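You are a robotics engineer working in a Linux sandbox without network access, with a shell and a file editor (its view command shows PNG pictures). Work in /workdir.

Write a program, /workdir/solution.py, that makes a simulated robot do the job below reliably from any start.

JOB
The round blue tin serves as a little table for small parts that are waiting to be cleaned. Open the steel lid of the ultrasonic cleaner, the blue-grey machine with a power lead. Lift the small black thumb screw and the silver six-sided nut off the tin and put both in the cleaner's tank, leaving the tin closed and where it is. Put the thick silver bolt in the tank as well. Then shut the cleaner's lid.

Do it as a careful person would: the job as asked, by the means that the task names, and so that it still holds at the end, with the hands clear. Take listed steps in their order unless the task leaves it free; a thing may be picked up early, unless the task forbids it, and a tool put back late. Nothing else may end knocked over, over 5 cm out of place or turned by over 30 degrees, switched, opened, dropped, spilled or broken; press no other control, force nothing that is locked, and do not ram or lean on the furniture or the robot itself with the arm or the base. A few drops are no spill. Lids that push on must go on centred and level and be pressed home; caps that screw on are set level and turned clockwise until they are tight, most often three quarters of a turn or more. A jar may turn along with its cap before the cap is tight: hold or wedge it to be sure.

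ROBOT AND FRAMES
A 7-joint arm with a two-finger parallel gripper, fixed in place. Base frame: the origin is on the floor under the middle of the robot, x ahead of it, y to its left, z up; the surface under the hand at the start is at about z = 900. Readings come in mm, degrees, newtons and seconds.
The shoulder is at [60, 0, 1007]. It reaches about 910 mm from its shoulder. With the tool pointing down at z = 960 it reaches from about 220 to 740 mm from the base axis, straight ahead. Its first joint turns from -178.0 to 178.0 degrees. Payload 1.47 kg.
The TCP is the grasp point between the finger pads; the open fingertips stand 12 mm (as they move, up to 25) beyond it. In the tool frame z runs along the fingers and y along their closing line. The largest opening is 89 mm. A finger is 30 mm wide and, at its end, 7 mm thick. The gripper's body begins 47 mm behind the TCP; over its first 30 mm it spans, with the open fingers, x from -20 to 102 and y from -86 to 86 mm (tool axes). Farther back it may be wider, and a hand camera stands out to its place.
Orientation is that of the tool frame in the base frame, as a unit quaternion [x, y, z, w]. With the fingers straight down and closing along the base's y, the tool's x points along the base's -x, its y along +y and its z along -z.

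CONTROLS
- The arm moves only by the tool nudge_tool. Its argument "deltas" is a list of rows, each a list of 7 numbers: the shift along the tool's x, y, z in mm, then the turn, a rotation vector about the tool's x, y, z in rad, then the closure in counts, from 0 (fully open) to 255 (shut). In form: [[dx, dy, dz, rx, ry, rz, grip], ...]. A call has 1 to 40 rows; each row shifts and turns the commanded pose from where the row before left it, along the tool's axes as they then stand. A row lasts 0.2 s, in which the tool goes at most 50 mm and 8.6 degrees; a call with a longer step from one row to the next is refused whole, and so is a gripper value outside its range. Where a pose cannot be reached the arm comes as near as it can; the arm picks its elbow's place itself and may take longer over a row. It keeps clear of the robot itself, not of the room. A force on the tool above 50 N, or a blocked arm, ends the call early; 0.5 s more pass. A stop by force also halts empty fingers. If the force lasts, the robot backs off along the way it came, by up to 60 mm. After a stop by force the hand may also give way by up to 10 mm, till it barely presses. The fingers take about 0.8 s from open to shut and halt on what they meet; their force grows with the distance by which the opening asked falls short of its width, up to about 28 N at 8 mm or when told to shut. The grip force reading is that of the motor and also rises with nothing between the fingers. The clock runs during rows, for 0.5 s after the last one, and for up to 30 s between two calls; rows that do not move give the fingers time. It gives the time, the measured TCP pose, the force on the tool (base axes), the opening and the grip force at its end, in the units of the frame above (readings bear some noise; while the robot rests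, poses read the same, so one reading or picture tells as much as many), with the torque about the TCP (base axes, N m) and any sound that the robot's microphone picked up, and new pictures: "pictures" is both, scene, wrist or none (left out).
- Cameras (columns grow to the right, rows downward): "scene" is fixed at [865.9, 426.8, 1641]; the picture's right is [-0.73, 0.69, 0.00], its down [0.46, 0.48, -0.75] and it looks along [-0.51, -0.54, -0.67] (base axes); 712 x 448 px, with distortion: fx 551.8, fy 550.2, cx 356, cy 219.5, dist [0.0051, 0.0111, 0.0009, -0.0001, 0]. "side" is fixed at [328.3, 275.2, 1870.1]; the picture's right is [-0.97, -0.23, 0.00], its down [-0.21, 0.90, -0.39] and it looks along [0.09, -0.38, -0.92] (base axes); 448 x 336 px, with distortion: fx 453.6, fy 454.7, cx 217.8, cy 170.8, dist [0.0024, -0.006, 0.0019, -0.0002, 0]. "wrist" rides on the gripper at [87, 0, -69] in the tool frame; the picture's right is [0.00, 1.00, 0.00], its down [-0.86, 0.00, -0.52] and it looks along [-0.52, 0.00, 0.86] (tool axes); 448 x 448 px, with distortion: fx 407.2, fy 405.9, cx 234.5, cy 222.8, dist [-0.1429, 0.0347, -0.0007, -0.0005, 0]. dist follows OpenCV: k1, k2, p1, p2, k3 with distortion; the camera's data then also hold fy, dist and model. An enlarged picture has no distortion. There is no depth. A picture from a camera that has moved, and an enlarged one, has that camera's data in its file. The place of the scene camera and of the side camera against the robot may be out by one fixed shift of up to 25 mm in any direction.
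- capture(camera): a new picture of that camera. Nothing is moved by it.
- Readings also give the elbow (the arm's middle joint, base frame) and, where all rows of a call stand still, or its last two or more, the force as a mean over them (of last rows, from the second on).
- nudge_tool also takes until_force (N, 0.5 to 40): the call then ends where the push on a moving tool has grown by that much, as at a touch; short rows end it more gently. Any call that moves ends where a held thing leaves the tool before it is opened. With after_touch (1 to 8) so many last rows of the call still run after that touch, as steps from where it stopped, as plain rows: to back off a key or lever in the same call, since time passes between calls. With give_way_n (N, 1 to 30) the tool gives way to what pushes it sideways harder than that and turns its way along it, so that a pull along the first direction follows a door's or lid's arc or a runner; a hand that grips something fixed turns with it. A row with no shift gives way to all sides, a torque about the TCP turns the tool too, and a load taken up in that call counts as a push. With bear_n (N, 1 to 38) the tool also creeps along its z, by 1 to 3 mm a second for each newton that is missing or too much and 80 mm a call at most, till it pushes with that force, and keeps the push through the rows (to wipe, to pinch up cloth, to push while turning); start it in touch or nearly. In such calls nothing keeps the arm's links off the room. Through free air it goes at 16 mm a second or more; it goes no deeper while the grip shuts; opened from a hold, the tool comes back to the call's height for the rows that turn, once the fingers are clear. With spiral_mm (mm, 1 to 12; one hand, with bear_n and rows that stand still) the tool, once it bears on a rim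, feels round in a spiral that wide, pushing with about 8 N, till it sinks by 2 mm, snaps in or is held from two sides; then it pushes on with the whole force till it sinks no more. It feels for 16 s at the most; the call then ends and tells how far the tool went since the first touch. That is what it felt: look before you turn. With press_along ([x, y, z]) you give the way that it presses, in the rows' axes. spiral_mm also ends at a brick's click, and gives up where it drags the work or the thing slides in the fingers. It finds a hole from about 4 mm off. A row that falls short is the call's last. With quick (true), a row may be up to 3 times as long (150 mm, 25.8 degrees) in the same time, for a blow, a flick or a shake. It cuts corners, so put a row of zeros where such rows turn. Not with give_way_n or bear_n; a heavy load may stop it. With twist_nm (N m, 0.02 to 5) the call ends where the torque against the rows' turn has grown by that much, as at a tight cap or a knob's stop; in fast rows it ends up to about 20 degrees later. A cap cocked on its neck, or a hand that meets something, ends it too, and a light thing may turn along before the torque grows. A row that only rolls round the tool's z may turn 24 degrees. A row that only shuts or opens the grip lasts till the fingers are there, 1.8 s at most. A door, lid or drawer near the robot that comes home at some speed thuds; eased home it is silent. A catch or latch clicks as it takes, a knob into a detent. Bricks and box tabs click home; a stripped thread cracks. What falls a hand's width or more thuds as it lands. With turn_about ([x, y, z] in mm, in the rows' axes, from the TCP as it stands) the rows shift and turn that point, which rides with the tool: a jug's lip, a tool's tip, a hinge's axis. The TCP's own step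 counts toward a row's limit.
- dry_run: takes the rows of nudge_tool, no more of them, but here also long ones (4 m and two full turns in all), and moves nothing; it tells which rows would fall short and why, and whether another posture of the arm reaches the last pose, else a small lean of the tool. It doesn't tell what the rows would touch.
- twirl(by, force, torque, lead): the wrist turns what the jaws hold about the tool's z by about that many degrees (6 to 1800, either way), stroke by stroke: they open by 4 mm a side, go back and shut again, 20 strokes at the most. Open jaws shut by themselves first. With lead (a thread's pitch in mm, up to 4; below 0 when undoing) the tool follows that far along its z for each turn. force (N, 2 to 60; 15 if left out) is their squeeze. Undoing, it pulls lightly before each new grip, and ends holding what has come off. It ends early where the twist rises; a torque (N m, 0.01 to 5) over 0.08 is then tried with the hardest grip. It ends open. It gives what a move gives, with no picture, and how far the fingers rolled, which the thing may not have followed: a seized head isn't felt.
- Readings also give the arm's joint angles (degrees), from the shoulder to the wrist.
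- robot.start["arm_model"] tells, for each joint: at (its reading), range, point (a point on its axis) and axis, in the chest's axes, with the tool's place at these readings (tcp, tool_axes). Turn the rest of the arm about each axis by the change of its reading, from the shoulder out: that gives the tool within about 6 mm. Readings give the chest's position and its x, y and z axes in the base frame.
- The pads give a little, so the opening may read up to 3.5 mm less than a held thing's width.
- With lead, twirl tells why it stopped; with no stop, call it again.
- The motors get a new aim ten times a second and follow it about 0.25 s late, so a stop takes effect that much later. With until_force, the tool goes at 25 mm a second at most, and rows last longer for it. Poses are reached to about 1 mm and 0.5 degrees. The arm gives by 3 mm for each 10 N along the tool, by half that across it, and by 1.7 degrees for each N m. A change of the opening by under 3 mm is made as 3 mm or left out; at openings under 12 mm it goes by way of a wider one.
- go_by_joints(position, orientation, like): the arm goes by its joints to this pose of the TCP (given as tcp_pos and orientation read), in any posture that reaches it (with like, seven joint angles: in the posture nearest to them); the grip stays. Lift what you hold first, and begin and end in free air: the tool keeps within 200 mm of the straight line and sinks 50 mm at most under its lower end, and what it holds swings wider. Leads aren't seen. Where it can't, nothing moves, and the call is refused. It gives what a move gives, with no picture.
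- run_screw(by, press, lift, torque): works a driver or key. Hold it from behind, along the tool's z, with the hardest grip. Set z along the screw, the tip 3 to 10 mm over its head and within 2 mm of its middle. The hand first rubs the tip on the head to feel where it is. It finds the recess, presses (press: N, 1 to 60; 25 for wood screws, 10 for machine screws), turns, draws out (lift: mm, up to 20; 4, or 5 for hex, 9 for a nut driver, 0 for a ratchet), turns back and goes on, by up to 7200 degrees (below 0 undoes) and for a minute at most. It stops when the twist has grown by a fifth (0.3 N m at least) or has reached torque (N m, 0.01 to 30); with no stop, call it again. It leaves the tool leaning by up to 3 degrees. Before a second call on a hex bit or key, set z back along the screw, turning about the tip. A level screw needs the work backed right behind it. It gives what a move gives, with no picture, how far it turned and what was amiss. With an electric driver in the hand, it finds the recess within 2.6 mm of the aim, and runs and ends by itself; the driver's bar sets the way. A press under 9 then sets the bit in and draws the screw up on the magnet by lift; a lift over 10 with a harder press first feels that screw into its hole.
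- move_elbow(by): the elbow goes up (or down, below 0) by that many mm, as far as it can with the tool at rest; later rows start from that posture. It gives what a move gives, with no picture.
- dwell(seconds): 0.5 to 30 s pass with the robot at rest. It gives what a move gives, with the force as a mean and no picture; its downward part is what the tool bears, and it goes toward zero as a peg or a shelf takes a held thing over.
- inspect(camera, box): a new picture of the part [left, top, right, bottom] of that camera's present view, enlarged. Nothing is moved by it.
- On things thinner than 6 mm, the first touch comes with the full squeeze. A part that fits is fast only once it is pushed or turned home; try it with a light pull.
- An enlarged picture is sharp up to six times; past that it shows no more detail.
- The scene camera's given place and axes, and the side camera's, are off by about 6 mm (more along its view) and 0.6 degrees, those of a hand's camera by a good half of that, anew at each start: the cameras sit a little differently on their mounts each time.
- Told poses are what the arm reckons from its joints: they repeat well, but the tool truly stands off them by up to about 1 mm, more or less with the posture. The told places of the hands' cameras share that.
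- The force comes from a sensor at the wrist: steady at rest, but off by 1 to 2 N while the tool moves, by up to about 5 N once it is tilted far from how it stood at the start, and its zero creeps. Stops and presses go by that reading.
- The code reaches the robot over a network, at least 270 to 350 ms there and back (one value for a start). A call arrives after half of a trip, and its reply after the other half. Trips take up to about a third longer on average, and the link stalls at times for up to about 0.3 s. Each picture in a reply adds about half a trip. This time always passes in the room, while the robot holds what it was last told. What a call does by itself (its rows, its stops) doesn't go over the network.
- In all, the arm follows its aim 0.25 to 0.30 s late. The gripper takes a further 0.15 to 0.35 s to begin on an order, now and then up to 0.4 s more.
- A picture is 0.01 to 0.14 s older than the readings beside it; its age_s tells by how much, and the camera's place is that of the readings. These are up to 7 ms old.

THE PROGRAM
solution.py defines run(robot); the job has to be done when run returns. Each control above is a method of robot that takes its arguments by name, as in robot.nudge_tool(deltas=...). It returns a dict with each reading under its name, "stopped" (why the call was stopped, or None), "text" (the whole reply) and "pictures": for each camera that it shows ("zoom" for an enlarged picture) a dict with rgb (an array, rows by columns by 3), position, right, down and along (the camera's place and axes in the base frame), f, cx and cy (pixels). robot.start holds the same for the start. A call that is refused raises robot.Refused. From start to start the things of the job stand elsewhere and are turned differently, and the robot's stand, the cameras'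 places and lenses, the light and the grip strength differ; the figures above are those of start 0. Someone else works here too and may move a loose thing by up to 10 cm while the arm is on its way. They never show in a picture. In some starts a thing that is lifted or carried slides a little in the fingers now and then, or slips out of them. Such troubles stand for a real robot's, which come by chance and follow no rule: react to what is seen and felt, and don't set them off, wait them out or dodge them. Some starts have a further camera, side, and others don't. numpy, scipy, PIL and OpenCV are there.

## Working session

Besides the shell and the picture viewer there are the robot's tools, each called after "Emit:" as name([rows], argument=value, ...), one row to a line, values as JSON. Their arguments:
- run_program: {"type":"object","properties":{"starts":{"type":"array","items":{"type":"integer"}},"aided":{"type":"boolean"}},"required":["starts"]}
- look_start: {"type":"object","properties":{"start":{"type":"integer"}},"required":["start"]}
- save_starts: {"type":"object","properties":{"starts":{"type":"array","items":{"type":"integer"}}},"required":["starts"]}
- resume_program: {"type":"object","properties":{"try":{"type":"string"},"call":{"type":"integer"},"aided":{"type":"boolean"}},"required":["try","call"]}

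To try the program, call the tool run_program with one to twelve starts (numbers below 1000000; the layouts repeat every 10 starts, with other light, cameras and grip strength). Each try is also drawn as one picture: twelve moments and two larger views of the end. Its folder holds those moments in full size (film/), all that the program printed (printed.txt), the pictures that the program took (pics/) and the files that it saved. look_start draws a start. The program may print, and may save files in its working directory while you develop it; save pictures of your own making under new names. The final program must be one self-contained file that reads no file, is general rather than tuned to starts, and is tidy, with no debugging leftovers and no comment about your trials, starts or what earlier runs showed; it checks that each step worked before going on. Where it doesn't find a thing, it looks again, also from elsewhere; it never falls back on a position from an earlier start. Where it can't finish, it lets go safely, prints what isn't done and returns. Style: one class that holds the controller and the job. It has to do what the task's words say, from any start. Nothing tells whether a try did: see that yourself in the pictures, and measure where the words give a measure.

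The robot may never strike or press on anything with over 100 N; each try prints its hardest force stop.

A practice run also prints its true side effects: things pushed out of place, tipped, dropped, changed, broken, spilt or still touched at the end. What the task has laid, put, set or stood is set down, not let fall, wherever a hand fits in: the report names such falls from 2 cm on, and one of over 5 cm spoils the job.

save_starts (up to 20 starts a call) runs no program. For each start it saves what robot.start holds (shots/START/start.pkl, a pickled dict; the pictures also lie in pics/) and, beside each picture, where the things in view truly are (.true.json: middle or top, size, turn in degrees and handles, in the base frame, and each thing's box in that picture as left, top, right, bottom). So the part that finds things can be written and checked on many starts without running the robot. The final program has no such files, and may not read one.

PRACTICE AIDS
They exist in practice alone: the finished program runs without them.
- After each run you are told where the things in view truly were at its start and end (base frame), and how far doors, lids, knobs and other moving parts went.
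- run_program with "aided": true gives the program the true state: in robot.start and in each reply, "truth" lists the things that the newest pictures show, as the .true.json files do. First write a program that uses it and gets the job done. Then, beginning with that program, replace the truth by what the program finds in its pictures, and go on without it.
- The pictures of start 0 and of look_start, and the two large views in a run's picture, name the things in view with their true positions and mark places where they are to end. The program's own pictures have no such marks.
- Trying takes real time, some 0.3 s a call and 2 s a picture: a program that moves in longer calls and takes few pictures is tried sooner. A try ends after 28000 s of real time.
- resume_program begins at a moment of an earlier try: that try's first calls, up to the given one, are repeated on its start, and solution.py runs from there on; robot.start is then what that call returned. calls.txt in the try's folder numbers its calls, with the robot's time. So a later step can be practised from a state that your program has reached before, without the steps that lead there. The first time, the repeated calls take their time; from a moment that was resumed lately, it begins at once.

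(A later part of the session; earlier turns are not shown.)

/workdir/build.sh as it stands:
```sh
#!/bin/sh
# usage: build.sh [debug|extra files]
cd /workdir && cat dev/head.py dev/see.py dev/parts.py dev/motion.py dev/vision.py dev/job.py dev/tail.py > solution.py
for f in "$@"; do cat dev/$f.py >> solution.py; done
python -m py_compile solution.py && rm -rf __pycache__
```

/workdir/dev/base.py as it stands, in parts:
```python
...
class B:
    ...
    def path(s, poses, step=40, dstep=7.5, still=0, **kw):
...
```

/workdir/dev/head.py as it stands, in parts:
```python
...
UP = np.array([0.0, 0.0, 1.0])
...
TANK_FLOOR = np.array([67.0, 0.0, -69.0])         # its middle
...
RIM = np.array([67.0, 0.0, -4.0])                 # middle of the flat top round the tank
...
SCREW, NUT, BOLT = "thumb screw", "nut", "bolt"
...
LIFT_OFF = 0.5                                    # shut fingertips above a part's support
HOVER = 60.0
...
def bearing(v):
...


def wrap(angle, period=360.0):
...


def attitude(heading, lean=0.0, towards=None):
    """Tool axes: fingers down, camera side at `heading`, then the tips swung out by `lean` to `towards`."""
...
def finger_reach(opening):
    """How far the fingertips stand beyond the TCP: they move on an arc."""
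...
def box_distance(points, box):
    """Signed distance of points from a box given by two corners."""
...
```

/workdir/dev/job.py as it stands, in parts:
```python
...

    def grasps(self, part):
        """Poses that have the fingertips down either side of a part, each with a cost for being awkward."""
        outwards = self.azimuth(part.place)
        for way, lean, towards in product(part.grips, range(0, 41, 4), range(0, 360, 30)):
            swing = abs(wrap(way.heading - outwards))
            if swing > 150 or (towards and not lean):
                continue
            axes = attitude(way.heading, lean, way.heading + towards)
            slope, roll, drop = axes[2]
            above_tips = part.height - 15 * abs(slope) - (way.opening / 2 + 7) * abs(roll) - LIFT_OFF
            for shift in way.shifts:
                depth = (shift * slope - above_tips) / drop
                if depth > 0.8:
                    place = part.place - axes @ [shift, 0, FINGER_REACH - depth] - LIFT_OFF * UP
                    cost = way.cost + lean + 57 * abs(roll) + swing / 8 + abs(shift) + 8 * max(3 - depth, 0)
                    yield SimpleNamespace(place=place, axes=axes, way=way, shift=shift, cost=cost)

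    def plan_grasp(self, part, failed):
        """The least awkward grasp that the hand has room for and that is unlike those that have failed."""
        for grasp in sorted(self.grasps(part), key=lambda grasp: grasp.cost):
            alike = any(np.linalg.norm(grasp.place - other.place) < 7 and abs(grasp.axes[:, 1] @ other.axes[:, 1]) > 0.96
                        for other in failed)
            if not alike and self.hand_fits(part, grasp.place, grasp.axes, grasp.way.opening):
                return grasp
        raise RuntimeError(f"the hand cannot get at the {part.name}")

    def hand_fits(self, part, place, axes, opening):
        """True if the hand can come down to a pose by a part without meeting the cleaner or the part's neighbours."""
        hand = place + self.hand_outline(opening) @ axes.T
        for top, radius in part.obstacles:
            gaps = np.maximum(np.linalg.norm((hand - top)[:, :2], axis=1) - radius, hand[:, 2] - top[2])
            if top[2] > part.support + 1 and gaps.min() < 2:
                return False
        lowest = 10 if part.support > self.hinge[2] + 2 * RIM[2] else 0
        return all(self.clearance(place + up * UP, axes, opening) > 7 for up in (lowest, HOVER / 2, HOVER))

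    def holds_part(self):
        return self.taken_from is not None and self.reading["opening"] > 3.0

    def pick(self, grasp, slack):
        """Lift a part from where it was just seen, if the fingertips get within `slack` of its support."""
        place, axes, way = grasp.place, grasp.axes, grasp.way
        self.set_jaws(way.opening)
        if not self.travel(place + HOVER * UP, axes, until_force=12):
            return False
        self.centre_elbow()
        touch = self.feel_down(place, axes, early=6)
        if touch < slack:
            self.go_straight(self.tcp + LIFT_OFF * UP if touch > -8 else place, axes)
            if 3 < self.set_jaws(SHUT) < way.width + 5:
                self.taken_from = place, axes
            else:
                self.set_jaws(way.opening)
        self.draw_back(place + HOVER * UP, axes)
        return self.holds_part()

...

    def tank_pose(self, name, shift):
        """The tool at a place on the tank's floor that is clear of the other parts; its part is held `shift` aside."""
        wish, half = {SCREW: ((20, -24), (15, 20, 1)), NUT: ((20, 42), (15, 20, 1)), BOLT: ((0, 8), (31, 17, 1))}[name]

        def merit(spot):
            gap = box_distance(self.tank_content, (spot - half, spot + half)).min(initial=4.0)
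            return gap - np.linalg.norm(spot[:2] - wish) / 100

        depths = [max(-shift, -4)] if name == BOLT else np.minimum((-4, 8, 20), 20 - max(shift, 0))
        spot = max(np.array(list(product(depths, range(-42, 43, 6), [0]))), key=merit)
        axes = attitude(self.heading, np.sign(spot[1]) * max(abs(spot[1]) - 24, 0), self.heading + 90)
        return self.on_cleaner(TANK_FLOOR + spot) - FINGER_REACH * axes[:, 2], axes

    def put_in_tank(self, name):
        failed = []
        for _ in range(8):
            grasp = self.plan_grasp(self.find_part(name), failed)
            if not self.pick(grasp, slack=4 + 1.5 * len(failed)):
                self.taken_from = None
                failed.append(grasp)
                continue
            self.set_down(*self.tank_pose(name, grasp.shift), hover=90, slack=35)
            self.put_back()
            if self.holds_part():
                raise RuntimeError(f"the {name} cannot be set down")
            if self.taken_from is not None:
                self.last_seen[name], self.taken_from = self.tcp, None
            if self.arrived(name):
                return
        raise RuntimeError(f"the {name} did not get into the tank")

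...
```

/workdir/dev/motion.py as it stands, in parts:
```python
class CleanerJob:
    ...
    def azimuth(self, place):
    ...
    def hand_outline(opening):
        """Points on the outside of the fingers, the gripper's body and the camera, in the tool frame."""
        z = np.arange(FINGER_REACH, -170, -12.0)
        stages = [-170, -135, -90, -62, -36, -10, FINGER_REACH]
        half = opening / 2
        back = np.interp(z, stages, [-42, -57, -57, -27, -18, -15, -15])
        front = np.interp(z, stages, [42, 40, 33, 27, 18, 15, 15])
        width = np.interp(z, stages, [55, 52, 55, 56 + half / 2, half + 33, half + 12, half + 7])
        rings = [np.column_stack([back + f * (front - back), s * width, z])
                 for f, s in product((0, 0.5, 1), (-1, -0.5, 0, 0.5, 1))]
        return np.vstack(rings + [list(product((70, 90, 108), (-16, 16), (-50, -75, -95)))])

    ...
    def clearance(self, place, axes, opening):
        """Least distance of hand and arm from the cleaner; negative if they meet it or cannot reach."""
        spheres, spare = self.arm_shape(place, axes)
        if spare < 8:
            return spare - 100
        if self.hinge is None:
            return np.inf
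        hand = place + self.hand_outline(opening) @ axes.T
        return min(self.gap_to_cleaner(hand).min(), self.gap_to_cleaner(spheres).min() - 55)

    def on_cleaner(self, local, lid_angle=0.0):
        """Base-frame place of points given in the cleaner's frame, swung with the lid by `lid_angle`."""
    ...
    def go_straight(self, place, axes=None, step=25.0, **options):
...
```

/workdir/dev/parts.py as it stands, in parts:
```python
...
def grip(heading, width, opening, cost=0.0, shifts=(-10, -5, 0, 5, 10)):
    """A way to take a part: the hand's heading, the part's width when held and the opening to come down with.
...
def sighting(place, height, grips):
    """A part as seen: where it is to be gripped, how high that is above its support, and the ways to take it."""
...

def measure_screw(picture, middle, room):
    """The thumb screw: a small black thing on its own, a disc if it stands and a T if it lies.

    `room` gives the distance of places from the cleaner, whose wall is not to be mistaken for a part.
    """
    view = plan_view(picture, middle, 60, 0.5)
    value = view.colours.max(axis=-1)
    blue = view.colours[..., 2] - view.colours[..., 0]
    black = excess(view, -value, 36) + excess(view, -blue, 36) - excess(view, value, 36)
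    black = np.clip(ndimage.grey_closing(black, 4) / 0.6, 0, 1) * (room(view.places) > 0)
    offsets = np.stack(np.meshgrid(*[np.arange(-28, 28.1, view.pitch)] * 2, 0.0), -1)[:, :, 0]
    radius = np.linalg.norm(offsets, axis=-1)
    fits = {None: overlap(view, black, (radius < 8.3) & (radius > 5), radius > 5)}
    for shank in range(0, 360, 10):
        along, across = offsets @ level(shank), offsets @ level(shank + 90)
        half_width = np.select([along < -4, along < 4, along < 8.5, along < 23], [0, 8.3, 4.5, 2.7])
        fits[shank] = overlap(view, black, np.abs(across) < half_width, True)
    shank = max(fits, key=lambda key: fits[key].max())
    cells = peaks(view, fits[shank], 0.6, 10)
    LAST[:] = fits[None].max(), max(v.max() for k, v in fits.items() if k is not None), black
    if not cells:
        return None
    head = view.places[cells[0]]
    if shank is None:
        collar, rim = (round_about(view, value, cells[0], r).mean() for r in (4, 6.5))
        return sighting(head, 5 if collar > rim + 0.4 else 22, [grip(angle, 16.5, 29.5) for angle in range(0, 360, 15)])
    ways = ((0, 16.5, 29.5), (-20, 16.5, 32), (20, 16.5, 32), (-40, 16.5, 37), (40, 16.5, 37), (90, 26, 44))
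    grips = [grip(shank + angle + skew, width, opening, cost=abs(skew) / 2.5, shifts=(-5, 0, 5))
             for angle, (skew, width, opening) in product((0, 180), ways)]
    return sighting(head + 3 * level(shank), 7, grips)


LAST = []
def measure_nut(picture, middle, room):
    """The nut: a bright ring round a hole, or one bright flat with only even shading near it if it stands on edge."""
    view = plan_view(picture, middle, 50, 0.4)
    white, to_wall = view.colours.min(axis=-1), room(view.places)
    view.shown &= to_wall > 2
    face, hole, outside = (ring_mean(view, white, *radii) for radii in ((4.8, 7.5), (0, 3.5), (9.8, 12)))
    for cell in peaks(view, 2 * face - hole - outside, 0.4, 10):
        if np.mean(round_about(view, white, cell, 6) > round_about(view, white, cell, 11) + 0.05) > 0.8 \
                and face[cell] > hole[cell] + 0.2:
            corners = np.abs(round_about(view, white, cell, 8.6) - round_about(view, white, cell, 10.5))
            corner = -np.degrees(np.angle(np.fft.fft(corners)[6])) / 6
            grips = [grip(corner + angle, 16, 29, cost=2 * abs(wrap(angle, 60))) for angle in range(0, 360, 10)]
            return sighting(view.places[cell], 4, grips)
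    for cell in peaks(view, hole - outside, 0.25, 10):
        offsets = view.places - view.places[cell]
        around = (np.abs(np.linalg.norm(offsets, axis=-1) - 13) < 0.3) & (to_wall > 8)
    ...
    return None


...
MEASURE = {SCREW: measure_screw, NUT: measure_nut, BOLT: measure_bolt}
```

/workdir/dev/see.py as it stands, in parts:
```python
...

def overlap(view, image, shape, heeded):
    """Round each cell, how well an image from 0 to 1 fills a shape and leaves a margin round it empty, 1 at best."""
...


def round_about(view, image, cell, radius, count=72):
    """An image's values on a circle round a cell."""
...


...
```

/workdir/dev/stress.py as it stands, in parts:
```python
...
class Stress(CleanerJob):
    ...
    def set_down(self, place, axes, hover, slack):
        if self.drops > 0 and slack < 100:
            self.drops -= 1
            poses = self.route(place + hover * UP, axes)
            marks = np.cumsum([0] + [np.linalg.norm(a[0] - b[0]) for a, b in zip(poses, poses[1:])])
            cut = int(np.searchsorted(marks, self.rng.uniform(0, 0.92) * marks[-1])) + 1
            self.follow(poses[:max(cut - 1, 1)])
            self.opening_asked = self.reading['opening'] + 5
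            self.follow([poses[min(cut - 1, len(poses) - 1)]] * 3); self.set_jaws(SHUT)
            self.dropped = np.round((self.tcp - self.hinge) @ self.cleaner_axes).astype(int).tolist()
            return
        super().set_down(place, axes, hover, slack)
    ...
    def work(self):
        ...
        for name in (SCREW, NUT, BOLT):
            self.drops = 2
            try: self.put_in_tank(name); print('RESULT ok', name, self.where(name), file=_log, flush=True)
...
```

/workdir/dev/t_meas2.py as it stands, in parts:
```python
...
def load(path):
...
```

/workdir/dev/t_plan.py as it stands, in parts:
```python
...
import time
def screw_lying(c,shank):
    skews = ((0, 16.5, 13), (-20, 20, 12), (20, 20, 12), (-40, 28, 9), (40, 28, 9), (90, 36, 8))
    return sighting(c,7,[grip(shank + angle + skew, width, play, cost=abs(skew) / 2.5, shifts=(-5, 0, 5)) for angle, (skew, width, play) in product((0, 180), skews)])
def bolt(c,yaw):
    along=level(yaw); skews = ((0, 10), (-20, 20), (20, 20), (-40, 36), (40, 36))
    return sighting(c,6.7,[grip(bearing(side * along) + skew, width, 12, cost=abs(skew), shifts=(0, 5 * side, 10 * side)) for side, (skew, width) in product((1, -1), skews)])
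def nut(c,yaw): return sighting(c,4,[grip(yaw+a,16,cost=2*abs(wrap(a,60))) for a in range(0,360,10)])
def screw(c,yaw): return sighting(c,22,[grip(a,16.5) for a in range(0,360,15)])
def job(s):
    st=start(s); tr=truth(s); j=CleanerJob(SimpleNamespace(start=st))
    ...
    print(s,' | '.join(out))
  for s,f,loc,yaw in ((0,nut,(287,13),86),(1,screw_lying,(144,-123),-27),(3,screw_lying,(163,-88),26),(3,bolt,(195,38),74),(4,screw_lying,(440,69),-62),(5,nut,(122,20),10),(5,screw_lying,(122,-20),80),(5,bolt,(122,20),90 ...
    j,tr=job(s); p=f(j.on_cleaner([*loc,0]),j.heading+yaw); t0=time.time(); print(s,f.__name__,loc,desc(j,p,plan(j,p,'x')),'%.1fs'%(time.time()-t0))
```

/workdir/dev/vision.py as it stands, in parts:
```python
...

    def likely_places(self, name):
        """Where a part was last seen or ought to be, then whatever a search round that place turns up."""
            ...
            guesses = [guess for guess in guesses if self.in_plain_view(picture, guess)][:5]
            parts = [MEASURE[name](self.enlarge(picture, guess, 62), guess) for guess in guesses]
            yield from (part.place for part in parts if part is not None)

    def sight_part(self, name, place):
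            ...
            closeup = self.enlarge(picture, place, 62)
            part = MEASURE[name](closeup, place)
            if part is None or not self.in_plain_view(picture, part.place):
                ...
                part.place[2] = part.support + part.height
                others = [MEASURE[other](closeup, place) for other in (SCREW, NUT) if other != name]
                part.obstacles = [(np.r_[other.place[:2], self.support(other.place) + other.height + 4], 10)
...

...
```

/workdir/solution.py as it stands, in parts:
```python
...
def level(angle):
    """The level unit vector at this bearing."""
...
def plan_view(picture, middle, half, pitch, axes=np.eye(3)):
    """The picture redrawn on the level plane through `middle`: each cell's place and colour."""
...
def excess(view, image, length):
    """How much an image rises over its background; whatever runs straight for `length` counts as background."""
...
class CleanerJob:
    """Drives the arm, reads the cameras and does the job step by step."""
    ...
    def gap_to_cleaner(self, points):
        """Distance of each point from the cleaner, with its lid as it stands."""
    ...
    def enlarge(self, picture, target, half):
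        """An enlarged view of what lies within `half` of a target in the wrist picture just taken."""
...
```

```bash
cd /workdir && cat > dev/t_cache.py <<'P'
import sys,glob,pickle
from multiprocessing import Pool
exec(open('solution.py').read().split('\nimport pickle')[0])
cv2.setNumThreads(1)
POS={'012_start0':(17,19),'012_start1':(19,23,25),'012_start3':(17,19),'012_start4':(25,31),'012_start5':(17,19,25,30,36),'013_start0':(19,25),'013_start1':(19,25),'013_start3':(17,19),'013_start4':(19,25)}
def f(path):
    d=pickle.load(open(path,'rb'))
    if d['hinge'] is None: return None
    j=CleanerJob.__new__(CleanerJob); j.hinge,j.cleaner_axes,j.lid_angle=d['hinge'],d['axes'],d['lid']
    if j.gap_to_cleaner(d['args'][0][None])[0]<0: return None
    run,n=path.split('/')[1],int(path.split('/')[2][:3])
    view=plan_view(d['pic'],d['args'][0],60,0.5)
    value = view.colours.max(axis=-1); blue = view.colours[..., 2] - view.colours[..., 0]
    lab='neg'
    if n in ((13,15) if run<'012' else (12,14)): lab='up'
    if n in POS.get(run,()): lab='ly'
    if run=='013_start4' and n in (30,36): lab='down'
    return dict(name=path[5:-12],lab=lab,value=value,dv=excess(view,-value,36),db=excess(view,-blue,36),bv=excess(view,value,36),room=np.float32(j.gap_to_cleaner(view.places)),shown=view.shown)
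with Pool(2) as p: out=[r for r in p.map(f,sorted(glob.glob('runs/01[0-3]*/*enlarge.pkl'))) if r]
pickle.dump(out,open('/tmp/scr.pkl','wb')); print(len(out))
P
python3 dev/t_cache.py; cat > dev/t_opt.py <<'P'
import sys,pickle
from multiprocessing import Pool
exec(open('solution.py').read().split('\nimport pickle')[0])
cv2.setNumThreads(1)
D=[d for d in pickle.load(open('/tmp/scr.pkl','rb'))]
view=SimpleNamespace(pitch=0.5)
offsets = np.stack(np.meshgrid(*[np.arange(-28, 28.1, view.pitch)] * 2, 0.0), -1)[:, :, 0]
radius = np.linalg.norm(offsets, axis=-1)
S={None:((radius<8.3)&(radius>5),radius>5)}
for shank in range(0,360,15):
    along, across = offsets @ level(shank), offsets @ level(shank + 90)
    S[shank]=(np.abs(across)<np.select([along < -4, along < 4, along < 8.5, along < 23], [0, 8.3, 4.5, 2.7]),True)
W={k:np.float32((ndimage.distance_transform_edt(~s)*.5<4)&h) for k,(s,h) in S.items()}
def score(d,lo,hi,mode):
    e=ndimage.grey_closing(d['dv']+d['db']-d['bv'],4)
    b=np.float32(np.clip((e-lo)/(hi-lo),0,1)*(d['room']>0))
    if b.sum()<150: return 0,0,0
    out={}
    for k,(s,h) in S.items():
        i=cv2.filter2D(b,-1,np.float32(s),borderType=0); t=cv2.filter2D(b,-1,W[k],borderType=0)
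        out[k]=i/(s.sum()+t-i)*d['shown']
    k=max(out,key=lambda k:out[k].max()); c=np.unravel_index(out[k].argmax(),b.shape)
    m=np.zeros(b.shape,np.float32); m[c]=1; blob=cv2.filter2D(m,-1,np.float32(S[k][0] if k is not None else radius<8.3)[::-1,::-1],borderType=0)>0.5
    gap=ndimage.distance_transform_edt(~blob)*.5
    alone=((d['value']>np.percentile(d['value'][blob],25)+0.25)|(d['room']<8))[(gap>3)&(gap<5)].mean()
    return out[None].max(),max(v.max() for k,v in out.items() if k is not None),alone
def g(a):
    r=[(d['lab'],d['name'],*score(d,*a)) for d in D]; s=str(a)
    for lab in ('up','down','ly'):
        x=np.array([q[2:] for q in r if q[0]==lab]); own,oth=(x[:,1],x[:,0]) if lab=='ly' else (x[:,0],x[:,1])
        s+='\n  %s own %s  margin %s alone %s'%(lab,np.sort(own)[[0,1,len(own)//2]].round(2),np.sort(own-oth)[:2].round(2),np.sort(x[:,2])[:3].round(2))
    neg=sorted([q for q in r if q[0]=='neg' and q[4]>0.85],key=lambda q:-max(q[2:4]))[:5]
    s+='\n  neg '+' '.join('%s %.2f/%.2f/%.2f'%q[1:] for q in neg)
    return s
with Pool(2) as p:
    for s in p.imap(g,[(0,.6,0),(.2,.6,0),(.3,.6,0),(.25,.45,0)]): print(s)
P
time python3 dev/t_opt.py
```

```text
633
(0, 0.6, 0)
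  up own [0.64 0.64 0.72]  margin [0.09 0.1 ] alone [1. 1. 1.]
  down own [0.67 0.69 0.69]  margin [0.22 0.25] alone [1. 1.]
  ly own [0.54 0.58 0.68]  margin [-0.08  0.03] alone [0.93 1.   1.  ]
  neg 012_start3/047 0.43/0.63/1.00 011_start27/029 0.50/0.63/1.00 011_start25/039 0.43/0.62/0.99 013_start0/041 0.56/0.61/0.93 013_start1/021 0.46/0.60/1.00
(0.2, 0.6, 0)
  up own [0.67 0.67 0.75]  margin [0.12 0.13] alone [1. 1. 1.]
  down own [0.72 0.74 0.74]  margin [0.33 0.34] alone [1. 1.]
  ly own [0.52 0.52 0.76]  margin [-0.15  0.02] alone [0.93 0.99 1.  ]
  neg 012_start3/047 0.43/0.65/1.00 011_start25/039 0.43/0.63/0.99 011_start27/029 0.49/0.63/1.00 013_start1/021 0.47/0.60/1.00 013_start0/041 0.55/0.60/0.93
(0.3, 0.6, 0)
  up own [0.67 0.67 0.75]  margin [0.12 0.13] alone [1. 1. 1.]
  down own [0.74 0.77 0.77]  margin [0.37 0.38] alone [1. 1.]
  ly own [0.47 0.51 0.77]  margin [-0.18  0.  ] alone [0.93 1.   1.  ]
  neg 012_start3/047 0.44/0.65/1.00 011_start25/039 0.43/0.63/0.99 011_start27/029 0.48/0.63/1.00 013_start1/021 0.47/0.60/1.00 012_start1/021 0.44/0.59/1.00
(0.25, 0.45, 0)
  up own [0.69 0.69 0.76]  margin [0.13 0.13] alone [1. 1. 1.]
  down own [0.72 0.74 0.74]  margin [0.31 0.32] alone [1. 1.]
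  ly own [0.54 0.56 0.77]  margin [-0.14 -0.01] alone [0.93 0.99 1.  ]
  neg 013_start0/041 0.61/0.69/0.93 012_start3/047 0.43/0.64/1.00 011_start27/029 0.50/0.63/1.00 011_start25/039 0.43/0.63/0.99 013_start1/021 0.47/0.60/1.00
real	4m12.965s
user	6m44.919s
sys	1m7.885s
```

```bash
cd /workdir && cat > dev/t_opt2.py <<'P'
import sys,pickle
from multiprocessing import Pool
exec(open('solution.py').read().split('\nimport pickle')[0])
D=[d for d in pickle.load(open('/tmp/scr.pkl','rb'))]
P=np.stack(np.meshgrid(*[np.arange(-60,60.1,.5)]*2),-1)
def blobs(d,thr,cl,bv):
    value=d['value']; e=ndimage.grey_closing(d['dv']+d['db']-bv*d['bv'],cl)
    black=ndimage.binary_fill_holes(ndimage.binary_closing(e>thr,iterations=2))
    labels,count=ndimage.label(ndimage.binary_opening(black,iterations=3)&d['shown']&(d['room']>0)); out=[]
    for l in range(1,count+1):
        blob=labels==l; area=blob.sum()/4
        if not 100<area<380: continue
        depth,gap=(ndimage.distance_transform_edt(m)*.5 for m in (blob,~blob))
        alone=((value>np.percentile(value[blob],25)+.25)|(d['room']<8))[(gap>2)&(gap<4)].mean()
        head=P[depth>.8*depth.max()].mean(0); spread=np.linalg.norm(P[blob]-head,axis=1).max()
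        if alone>.9 and spread<27 and depth.max()>4: out.append((area,depth.max(),spread,alone,np.abs(head).max()))
    return out
def g(a):
    s=str(a)
    R={lab:[(d['name'],blobs(d,*a)) for d in D if d['lab']==lab] for lab in ('up','down','ly','neg')}
    for lab in ('up','down','ly'):
        x=np.array([b[0] for n,b in R[lab] if b])
        s+='\n  %s miss %s min %s max %s'%(lab,[n for n,b in R[lab] if not b],x.min(0).round(1)[:4],x.max(0).round(1)[:3])
        if lab=='ly': s+=' short '+str([(n,int(b[0][2]),int(b[0][4])) for n,b in R[lab] if b and b[0][2]<15])
    s+='\n  neg '+' '.join('%s(%.0f,%.1f,%.0f,%.2f)'%(n[2:3]+n[9:],*b[0][:4]) for n,b in R['neg'] if b)
    return s
with Pool(2) as p:
    for s in p.imap(g,[(.52,4,0),(.45,4,1),(.38,4,1),(.52,6,1)]): print(s)
P
time python3 dev/t_opt2.py
```

```text
(0.52, 4, 0)
  up miss [] min [233.2   8.1   9.1   1. ] max [251.8   8.5   9.5]
  down miss ['013_start4/036'] min [206.5   7.    9.6   1. ] max [206.5   7.    9.6]
  ly miss ['012_start5/017'] min [112.5   4.9   8.    0.9] max [293.8   7.5  21.4] short [('012_start1/023', 9, 52), ('012_start3/017', 9, 38), ('013_start0/019', 9, 0), ('013_start3/017', 8, 18), ('013_start3/019', 8, 0)]
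  neg 125/039(193,4.5,17,0.96) 23/047(110,4.5,10,0.97) 25/032(123,4.9,9,1.00) 25/090(107,4.5,9,0.96) 34/028(107,5.1,7,1.00) 34/078(154,5.5,9,0.97) 34/084(136,5.2,8,0.94) 34/086(136,5.4,8,0.94) 34/088(138,5.5,8,0.97) 34/090(138,5.5,8,0.97) 34/092(138,5.5,8,0.97) 34/094(137,5.5,8,0.97) 34/096(138,5.5,8,0.94)
(0.45, 4, 1)
  up miss [] min [236.5   8.1   9.1   1. ] max [254.5   8.5   9.7]
  down miss [] min [209.2   7.    9.7   1. ] max [237.    8.    9.8]
  ly miss ['012_start5/017'] min [145.5   5.2   8.9   0.9] max [312.    7.5  21.8] short [('012_start3/017', 11, 38), ('013_start0/019', 9, 0), ('013_start3/017', 8, 18), ('013_start3/019', 9, 1)]
  neg 125/039(199,4.5,17,0.97) 127/038(102,4.2,10,0.99) 23/047(143,4.7,13,0.99) 25/090(112,4.6,9,0.97) 33/026(115,4.2,14,1.00) 33/047(128,4.0,13,1.00) 34/028(112,5.1,7,1.00) 34/078(153,5.5,9,0.95) 34/084(132,5.0,8,0.94) 34/086(133,5.0,8,0.93) 34/088(132,5.0,8,0.95) 34/090(133,5.0,8,0.97) 34/092(134,5.4,8,0.97) 34/094(133,5.0,8,0.97) 34/096(135,5.2,8,0.94)
(0.38, 4, 1)
  up miss [] min [241.    8.1   9.1   1. ] max [257.    8.6   9.6]
  down miss [] min [219.8   7.1  10.1   1. ] max [247.5   8.   11. ]
  ly miss [] min [143.8   4.5   9.2   0.9] max [338.5   7.6  22.1] short [('012_start3/017', 12, 37), ('012_start5/017', 9, 55), ('013_start3/017', 13, 18)]
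  neg 125/039(200,4.5,17,0.97) 127/038(104,4.2,10,0.99) 127/052(275,5.3,19,0.95) 23/047(146,4.7,13,0.99) 25/090(113,4.6,9,0.97) 31/020(104,4.0,8,0.99) 33/026(125,4.5,14,1.00) 33/047(135,4.2,12,1.00) 33/066(160,4.2,17,0.92) 34/028(122,5.1,9,1.00) 34/078(155,5.5,9,0.95) 34/084(135,5.0,8,0.93) 34/086(134,5.0,8,0.93) 34/088(137,5.4,8,0.94) 34/090(135,5.4,8,0.97) 34/092(138,5.5,8,0.95) 34/094(134,5.0,8,0.97) 34/096(136,5.2,8,0.94)
(0.52, 6, 1)
  up miss [] min [234.    8.1   9.1   1. ] max [251.8   8.6   9.6]
  down miss [] min [207.5   7.    9.4   1. ] max [228.5   8.    9.7]
  ly miss ['012_start5/017'] min [170.    4.9  11.2   0.9] max [295.    7.5  21.5] short [('012_start3/017', 11, 38)]
  neg 125/039(198,4.5,17,0.97) 127/052(257,4.6,16,0.97) 23/047(137,4.7,13,0.99) 25/090(112,4.6,9,0.97) 33/047(119,4.0,13,1.00) 34/028(107,5.1,7,1.00) 34/078(154,5.5,9,0.97) 34/084(132,5.0,8,0.94) 34/086(132,5.0,8,0.94) 34/088(132,5.0,8,0.97) 34/090(132,5.0,8,0.97) 34/092(132,5.4,8,0.97) 34/094(132,5.0,8,0.97) 34/096(134,5.2,8,0.94)
real	0m10.066s
user	0m17.729s
sys	0m1.006s
```

```bash
cd /workdir && python3 - <<'P'
p='dev/parts.py'; s=open(p).read()
a=s.index('def measure_screw('); b=s.index('def measure_nut(')
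s=s[:a]+'''def measure_screw(picture, middle, room):
    """The thumb screw: a small black thing on its own, round from above, or with its shank out if it lies.

    `room` gives the distance of places from the cleaner, whose wall and shadow do not count as neighbours.
    """
    view = plan_view(picture, middle, 60, 0.5)
    value, to_wall = view.colours.max(axis=-1), room(view.places)
    blue = view.colours[..., 2] - view.colours[..., 0]
    blackness = excess(view, -value, 36) + excess(view, -blue, 36) - excess(view, value, 36)
    black = ndimage.binary_fill_holes(ndimage.binary_closing(ndimage.grey_closing(blackness, 6) > 0.48, iterations=2))
    labels, count = ndimage.label(ndimage.binary_opening(black, iterations=3) & view.shown & (to_wall > 0))
    for label in range(1, count + 1):
        blob = labels == label
        depth, gap = (ndimage.distance_transform_edt(mask) * view.pitch for mask in (blob, ~blob))
        apart = (value > np.percentile(value[blob], 25) + 0.25) | (to_wall < 8)
        places = view.places[blob]
        if apart[(gap > 2) & (gap < 4)].mean() < 0.9 or not 150 < len(places) * view.pitch ** 2 < 350:
            continue
        core = depth > 0.8 * depth.max()
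        head = view.places[core].mean(axis=0)
        spread = np.linalg.norm(places - head, axis=1)
        if spread.max() < 12.5 and depth.max() > 6.4:
            collar, rim = (round_about(view, value, np.argwhere(core).mean(axis=0), r).mean() for r in (4, 6.5))
            height = 5 if collar > rim + 0.4 else 22
            return sighting(head, height, [grip(heading, 16.5, 29.5) for heading in range(0, 360, 15)])
        if 13 < spread.max() < 26 and depth.max() > 4.7:
            shank = bearing(places[spread > 12].mean(axis=0) - head)
            ways = ((0, 16.5, 29.5), (-20, 16.5, 32), (20, 16.5, 32), (-40, 16.5, 37), (40, 16.5, 37), (90, 26, 44))
            grips = [grip(shank + angle + skew, width, opening, cost=abs(skew) / 2.5, shifts=(-5, 0, 5))
                     for angle, (skew, width, opening) in product((0, 180), ways)]
            return sighting(head + 2 * level(shank), 7, grips)
    return None


'''+s[b:]
open(p,'w').write(s)
p='dev/see.py'; s=open(p).read()
a=s.index('def overlap('); b=s.index('def round_about(')
s=s[:a]+s[b:]
open(p,'w').write(s)

p='dev/vision.py'; s=open(p).read()
s=s.replace("MEASURE[name](self.enlarge(picture, guess, 62), guess)","self.measure(name, self.enlarge(picture, guess, 62), guess)")
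s=s.replace("MEASURE[name](closeup, place)","self.measure(name, closeup, place)").replace("MEASURE[other](closeup, place)","self.measure(other, closeup, place)")
s=s.replace('''    def likely_places(self, name):''','''    def measure(self, name, closeup, place):
        return MEASURE[name](closeup, place, self.gap_to_cleaner)

    def likely_places(self, name):''')
open(p,'w').write(s)

p='dev/motion.py'; s=open(p).read()
s=s.replace("self.gap_to_cleaner(spheres).min() - 55","self.gap_to_cleaner(spheres).min() - 58")
open(p,'w').write(s)

p='dev/job.py'; s=open(p).read()
a=s.index('    def grasps('); b=s.index('    def plan_grasp')
s=s[:a]+'''    def grasps(self, part):
        """Poses that have the fingertips down either side of a part, each with a cost for being awkward."""
        outwards = self.azimuth(part.place)
        for way, lean, towards in product(part.grips, range(0, 41, 4), range(0, 360, 30)):
            swing = abs(wrap(way.heading - outwards))
            if swing > 150 or (towards and not lean):
                continue
            axes = attitude(way.heading, lean, way.heading + towards)
            slope, roll, drop = axes[2]
            above_tips = part.height - 15 * abs(slope) - (way.opening / 2 + 7) * abs(roll) - LIFT_OFF
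            for shift in way.shifts:
                depth = (shift * slope - above_tips) / drop
                if depth > -2:
                    place = part.place - axes @ [shift, 0, finger_reach(way.width) - depth]
                    cost = way.cost + lean + 57 * abs(roll) + swing / 8 + abs(shift) + 8 * max(3 - depth, 0)
                    yield SimpleNamespace(place=place, axes=axes, way=way, shift=shift, cost=cost)

'''+s[b:]
s=s.replace("axes, opening) > 7 for up","axes, opening) > 4 for up")
s=s.replace('''            self.go_straight(self.tcp + LIFT_OFF * UP if touch > -8 else place, axes)
''','''            lift = LIFT_OFF + finger_reach(way.width) - finger_reach(way.opening)
            self.go_straight(self.tcp + lift * UP if touch > -10 else place, axes)
''')
a=s.index('    def tank_pose('); b=s.index('    def put_in_tank')
s=s[:a]+'''    def tank_pose(self, name, grasp):
        """The tool at a place on the tank's floor that is clear of the other parts and leaves the hand room."""
        wish = {SCREW: (20, -24), NUT: (20, 42), BOLT: (0, 8)}[name]
        half = np.array([31 if name == BOLT else 15, grasp.way.width / 2 + 12, 1])

        def merit(spot):
            gap = box_distance(self.tank_content, (spot - half, spot + half)).min(initial=4.0)
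            return gap - np.linalg.norm(spot[:2] - wish) / 100

        depths = [max(-grasp.shift, -4)] if name == BOLT else np.minimum((-4, 8, 20), 20 - max(grasp.shift, 0))
        sides = [y for y in range(-42, 43, 6) if abs(y) < 60 - grasp.way.width]
        spot = max(np.array(list(product(depths, sides, [0]))), key=merit)
        lean = np.sign(spot[1]) * max(abs(spot[1]) + grasp.way.width / 2 - 32, 0)
        axes = attitude(self.heading, lean, self.heading + 90)
        return self.on_cleaner(TANK_FLOOR + spot) - finger_reach(grasp.way.width) * axes[:, 2], axes

'''+s[b:]
s=s.replace("self.tank_pose(name, grasp.shift)","self.tank_pose(name, grasp)")
open(p,'w').write(s)
P
grep -n "LIFT_OFF" dev/job.py; grep -h feel_down runs/011_start2[1-3]/log.txt | awk '{print $NF}' | tr '\n' ' '
```

```text
55:            above_tips = part.height - 15 * abs(slope) - (way.opening / 2 + 7) * abs(roll) - LIFT_OFF
94:            lift = LIFT_OFF + finger_reach(way.width) - finger_reach(way.opening)
-0.4 3.0 -0.0 8.9 -0.0 1.0 0.2 3.3 0.2 9.4 0.4 0.7 1.5 1.1 4.7 0.9 9.6 0.7 9.1 
```

```bash
cd /workdir && python3 - <<'P'
p='dev/motion.py'; s=open(p).read()
s=s.replace('''        rings = [np.column_stack([back + f * (front - back), s * width, z])
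''','''        between = half * (z > -30)
        rings = [np.column_stack([back + f * (front - back), np.copysign(np.maximum(abs(s) * width, between), s), z])
''')
open(p,'w').write(s)
p='dev/job.py'; s=open(p).read()
s=s.replace("self.hand_fits(part, grasp.place, grasp.axes, grasp.way.opening)","self.hand_fits(part, grasp)")
a=s.index('    def hand_fits('); b=s.index('    def holds_part')
s=s[:a]+'''    def hand_fits(self, part, grasp):
        """True if the hand can come down and shut without meeting the cleaner or the part's neighbours."""
        place, axes, way = grasp.place, grasp.axes, grasp.way
        hand = place + np.vstack([self.hand_outline(way.opening), self.hand_outline(way.width)]) @ axes.T
        for top, radius in part.obstacles:
            gaps = np.maximum(np.linalg.norm((hand - top)[:, :2], axis=1) - radius, hand[:, 2] - top[2])
            if top[2] > part.support + 1 and gaps.min() < 2:
                return False
        lowest = 10 if part.support > self.hinge[2] + 2 * RIM[2] else 0
        return all(self.clearance(place + up * UP, axes, way.opening) > 4 for up in (lowest, HOVER / 2, HOVER))

'''+s[b:]
open(p,'w').write(s)
p='dev/t_plan.py'; s=open(p).read()
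a=s.index('def screw_lying'); b=s.index('def job(')
s=s[:a]+'''def screw_lying(c,shank):
    ways = ((0, 16.5, 29.5), (-20, 16.5, 32), (20, 16.5, 32), (-40, 16.5, 37), (40, 16.5, 37), (90, 26, 44))
    return sighting(c,7,[grip(shank + angle + skew, width, opening, cost=abs(skew) / 2.5, shifts=(-5, 0, 5)) for angle, (skew, width, opening) in product((0, 180), ways)])
def bolt(c,yaw):
    along=level(yaw); ways = ((0, 22), (-20, 32), (20, 32), (-40, 48), (40, 48))
    return sighting(c,6.7,[grip(bearing(side * along) + skew, 10, opening, cost=abs(skew), shifts=(0, 5 * side, 10 * side)) for side, (skew, opening) in product((1, -1), ways)]+[grip(yaw + angle, 58, 72, cost=45) for angle in (-90, 90)])
def nut(c,yaw): return sighting(c,4,[grip(yaw+a,16,29,cost=2*abs(wrap(a,60))) for a in range(0,360,10)])
def screw(c,yaw): return sighting(c,22,[grip(a,16.5,29.5) for a in range(0,360,15)])
'''+s[b:]
s=s.replace("(5,bolt,(122,20),90))","(5,bolt,(122,20),90),(4,bolt,(299,-60),-52+90),(4,bolt,(299,-60),-30),(1,nut,(163,21),65),(3,screw_lying,(154,-42),-51),(4,screw,(142,-51),0))")
open(p,'w').write(s)
P
./build.sh && python3 dev/t_plan.py && time python3 dev/t_cov.py
```

```text
0 rew r591 lean 0 roll 0 sw -3 c0 sh0 0.2s | nut r594 lean 0 roll 0 sw 23 c0 sh0 0.3s | olt r650 lean 4 roll -2 sw -88 c0 sh0 0.1s
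1 rew r681 lean 4 roll 0 sw -0 c0 sh0 0.2s | nut r691 lean 4 roll 0 sw 12 c0 sh5 0.3s | olt r582 lean 0 roll 0 sw -53 c0 sh0 0.1s
2 rew r681 lean 4 roll 0 sw -0 c0 sh0 0.2s | nut r691 lean 4 roll 0 sw 12 c0 sh5 0.3s | olt r610 lean 0 roll 0 sw -38 c0 sh0 0.1s
3 rew r662 lean 0 roll 0 sw -7 c0 sh0 0.3s | nut r666 lean 0 roll 0 sw 20 c0 sh5 0.3s | olt r680 lean 4 roll -2 sw -72 c0 sh0 0.1s
4 rew r605 lean 0 roll 0 sw 2 c0 sh0 0.2s | nut r614 lean 0 roll 0 sw 14 c0 sh0 0.3s | olt r676 lean 12 roll 0 sw -14 c0 sh0 0.1s
5 rew r712 lean 12 roll 0 sw -6 c0 sh0 0.3s | nut r717 lean 12 roll -0 sw 21 c0 sh-5 0.4s | olt r579 lean 0 roll 0 sw -62 c0 sh0 0.1s
6 rew r608 lean 0 roll 0 sw 1 c0 sh0 0.2s | nut r608 lean 0 roll 0 sw 27 c0 sh0 0.3s | olt r505 lean 0 roll 0 sw -80 c0 sh0 0.1s
7 rew r681 lean 4 roll 0 sw -0 c0 sh0 0.2s | nut r691 lean 4 roll 0 sw 12 c0 sh5 0.3s | olt r598 lean 0 roll 0 sw -78 c0 sh0 0.1s
8 rew r615 lean 0 roll 0 sw 6 c0 sh0 0.4s | nut r621 lean 0 roll 0 sw 18 c0 sh0 0.3s | olt r489 lean 8 roll -7 sw 77 c0 sh0 0.2s
9 rew r591 lean 0 roll 0 sw -3 c0 sh0 0.2s | nut r594 lean 0 roll 0 sw 23 c0 sh0 0.3s | olt r497 lean 0 roll 0 sw 57 c0 sh0 0.1s
0 nut (287, 13) r560 lean 0 roll 0 sw -42 c0 sh10 0.3s
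1 screw_lying (144, -123) r487 lean 16 roll -0 sw -37 c0 sh0 0.2s
3 screw_lying (163, -88) r498 lean 16 roll -0 sw 4 c8 sh0 0.3s
3 bolt (195, 38) r550 lean 8 roll -8 sw 59 c0 sh5 0.2s
4 screw_lying (440, 69) r746 lean 28 roll -0 sw 10 c36 sh-5 1.1s
5 nut (122, 20) r524 lean 0 roll 0 sw -4 c0 sh0 0.3s
5 screw_lying (122, -20) r515 lean 0 roll 0 sw 70 c0 sh0 0.1s
5 bolt (122, 20) r524 lean 0 roll 0 sw 76 c0 sh0 0.1s
4 bolt (299, -60) r577 lean 0 roll 0 sw 28 c0 sh10 0.1s
4 bolt (299, -60) r577 lean 0 roll 0 sw 50 c45 sh0 0.2s
1 nut (163, 21) r548 lean 12 roll 0 sw -20 c0 sh-5 1.1s
3 screw_lying (154, -42) r493 lean 20 roll -0 sw -19 c16 sh-5 1.4s
4 screw (142, -51) NONE r426 12.2s
nut 12 70 [(0, 9, 68, -31, False), (0, 17, 79, 14, False), (0, 15, 37, 52, False), (1, 13, 73, -76, False), (1, 14, 28, -26, False), (3, 11, 51, 41, False), (3, 10, 48, 5, False), (3, 12, 75, 24, False), (5, 9, -29, 28, False), (5, 12, -26, -25, False), (8, 18, 37, 70, False), (8, 12, 0, 87, False)]
screw_lying 11 70 [(0, 13, 17, 71, False), (1, 25, 65, 81, False), (1, 12, -5, -25, False), (3, 15, 49, -79, False), (3, 18, 79, 23, False), (3, 10, -74, -41, False), (5, 12, -55, 26, False), (5, 16, 19, 70, False), (5, 15, -41, 77, False), (5, 20, 54, 51, False), (8, 17, 19, -14, False)]
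bolt 4 45 [(0, 20, 42, 70, False), (1, 19, 29, -76, False), (1, 27, 30, 63, False), (5, 13, 18, 84, False)]
real	3m27.863s
user	3m27.329s
sys	0m0.116s
```

```bash
cd /workdir && python3 - <<'P'
p='dev/parts.py'; s=open(p).read()
s=s.replace("height = 5 if collar > rim + 0.4 else 22","height = 12 if collar > rim + 0.4 else 22")
open(p,'w').write(s)
p='dev/stress.py'; s=open(p).read()
s=s.replace('''            self.drops -= 1
''','''            self.drops -= 1
            if self.rng.uniform() < 0.2:
                bolt = self.reading['opening'] < 13
                spot = [67, self.rng.choice([-88, 88]), 0] if bolt or self.rng.uniform() < 0.4 else [121, self.rng.uniform(-80, 80), 0]
                ax = attitude(self.heading)
                super().set_down(self.on_cleaner(np.array(spot) + [0, 0, 21]), ax, 40, 35)
                self.dropped = 'RIM %s' % np.round(spot)
                return
''').replace("self.drops = 2","self.drops = 3")
open(p,'w').write(s)
P
./build.sh dbg stress
```

```text
(no output)
```

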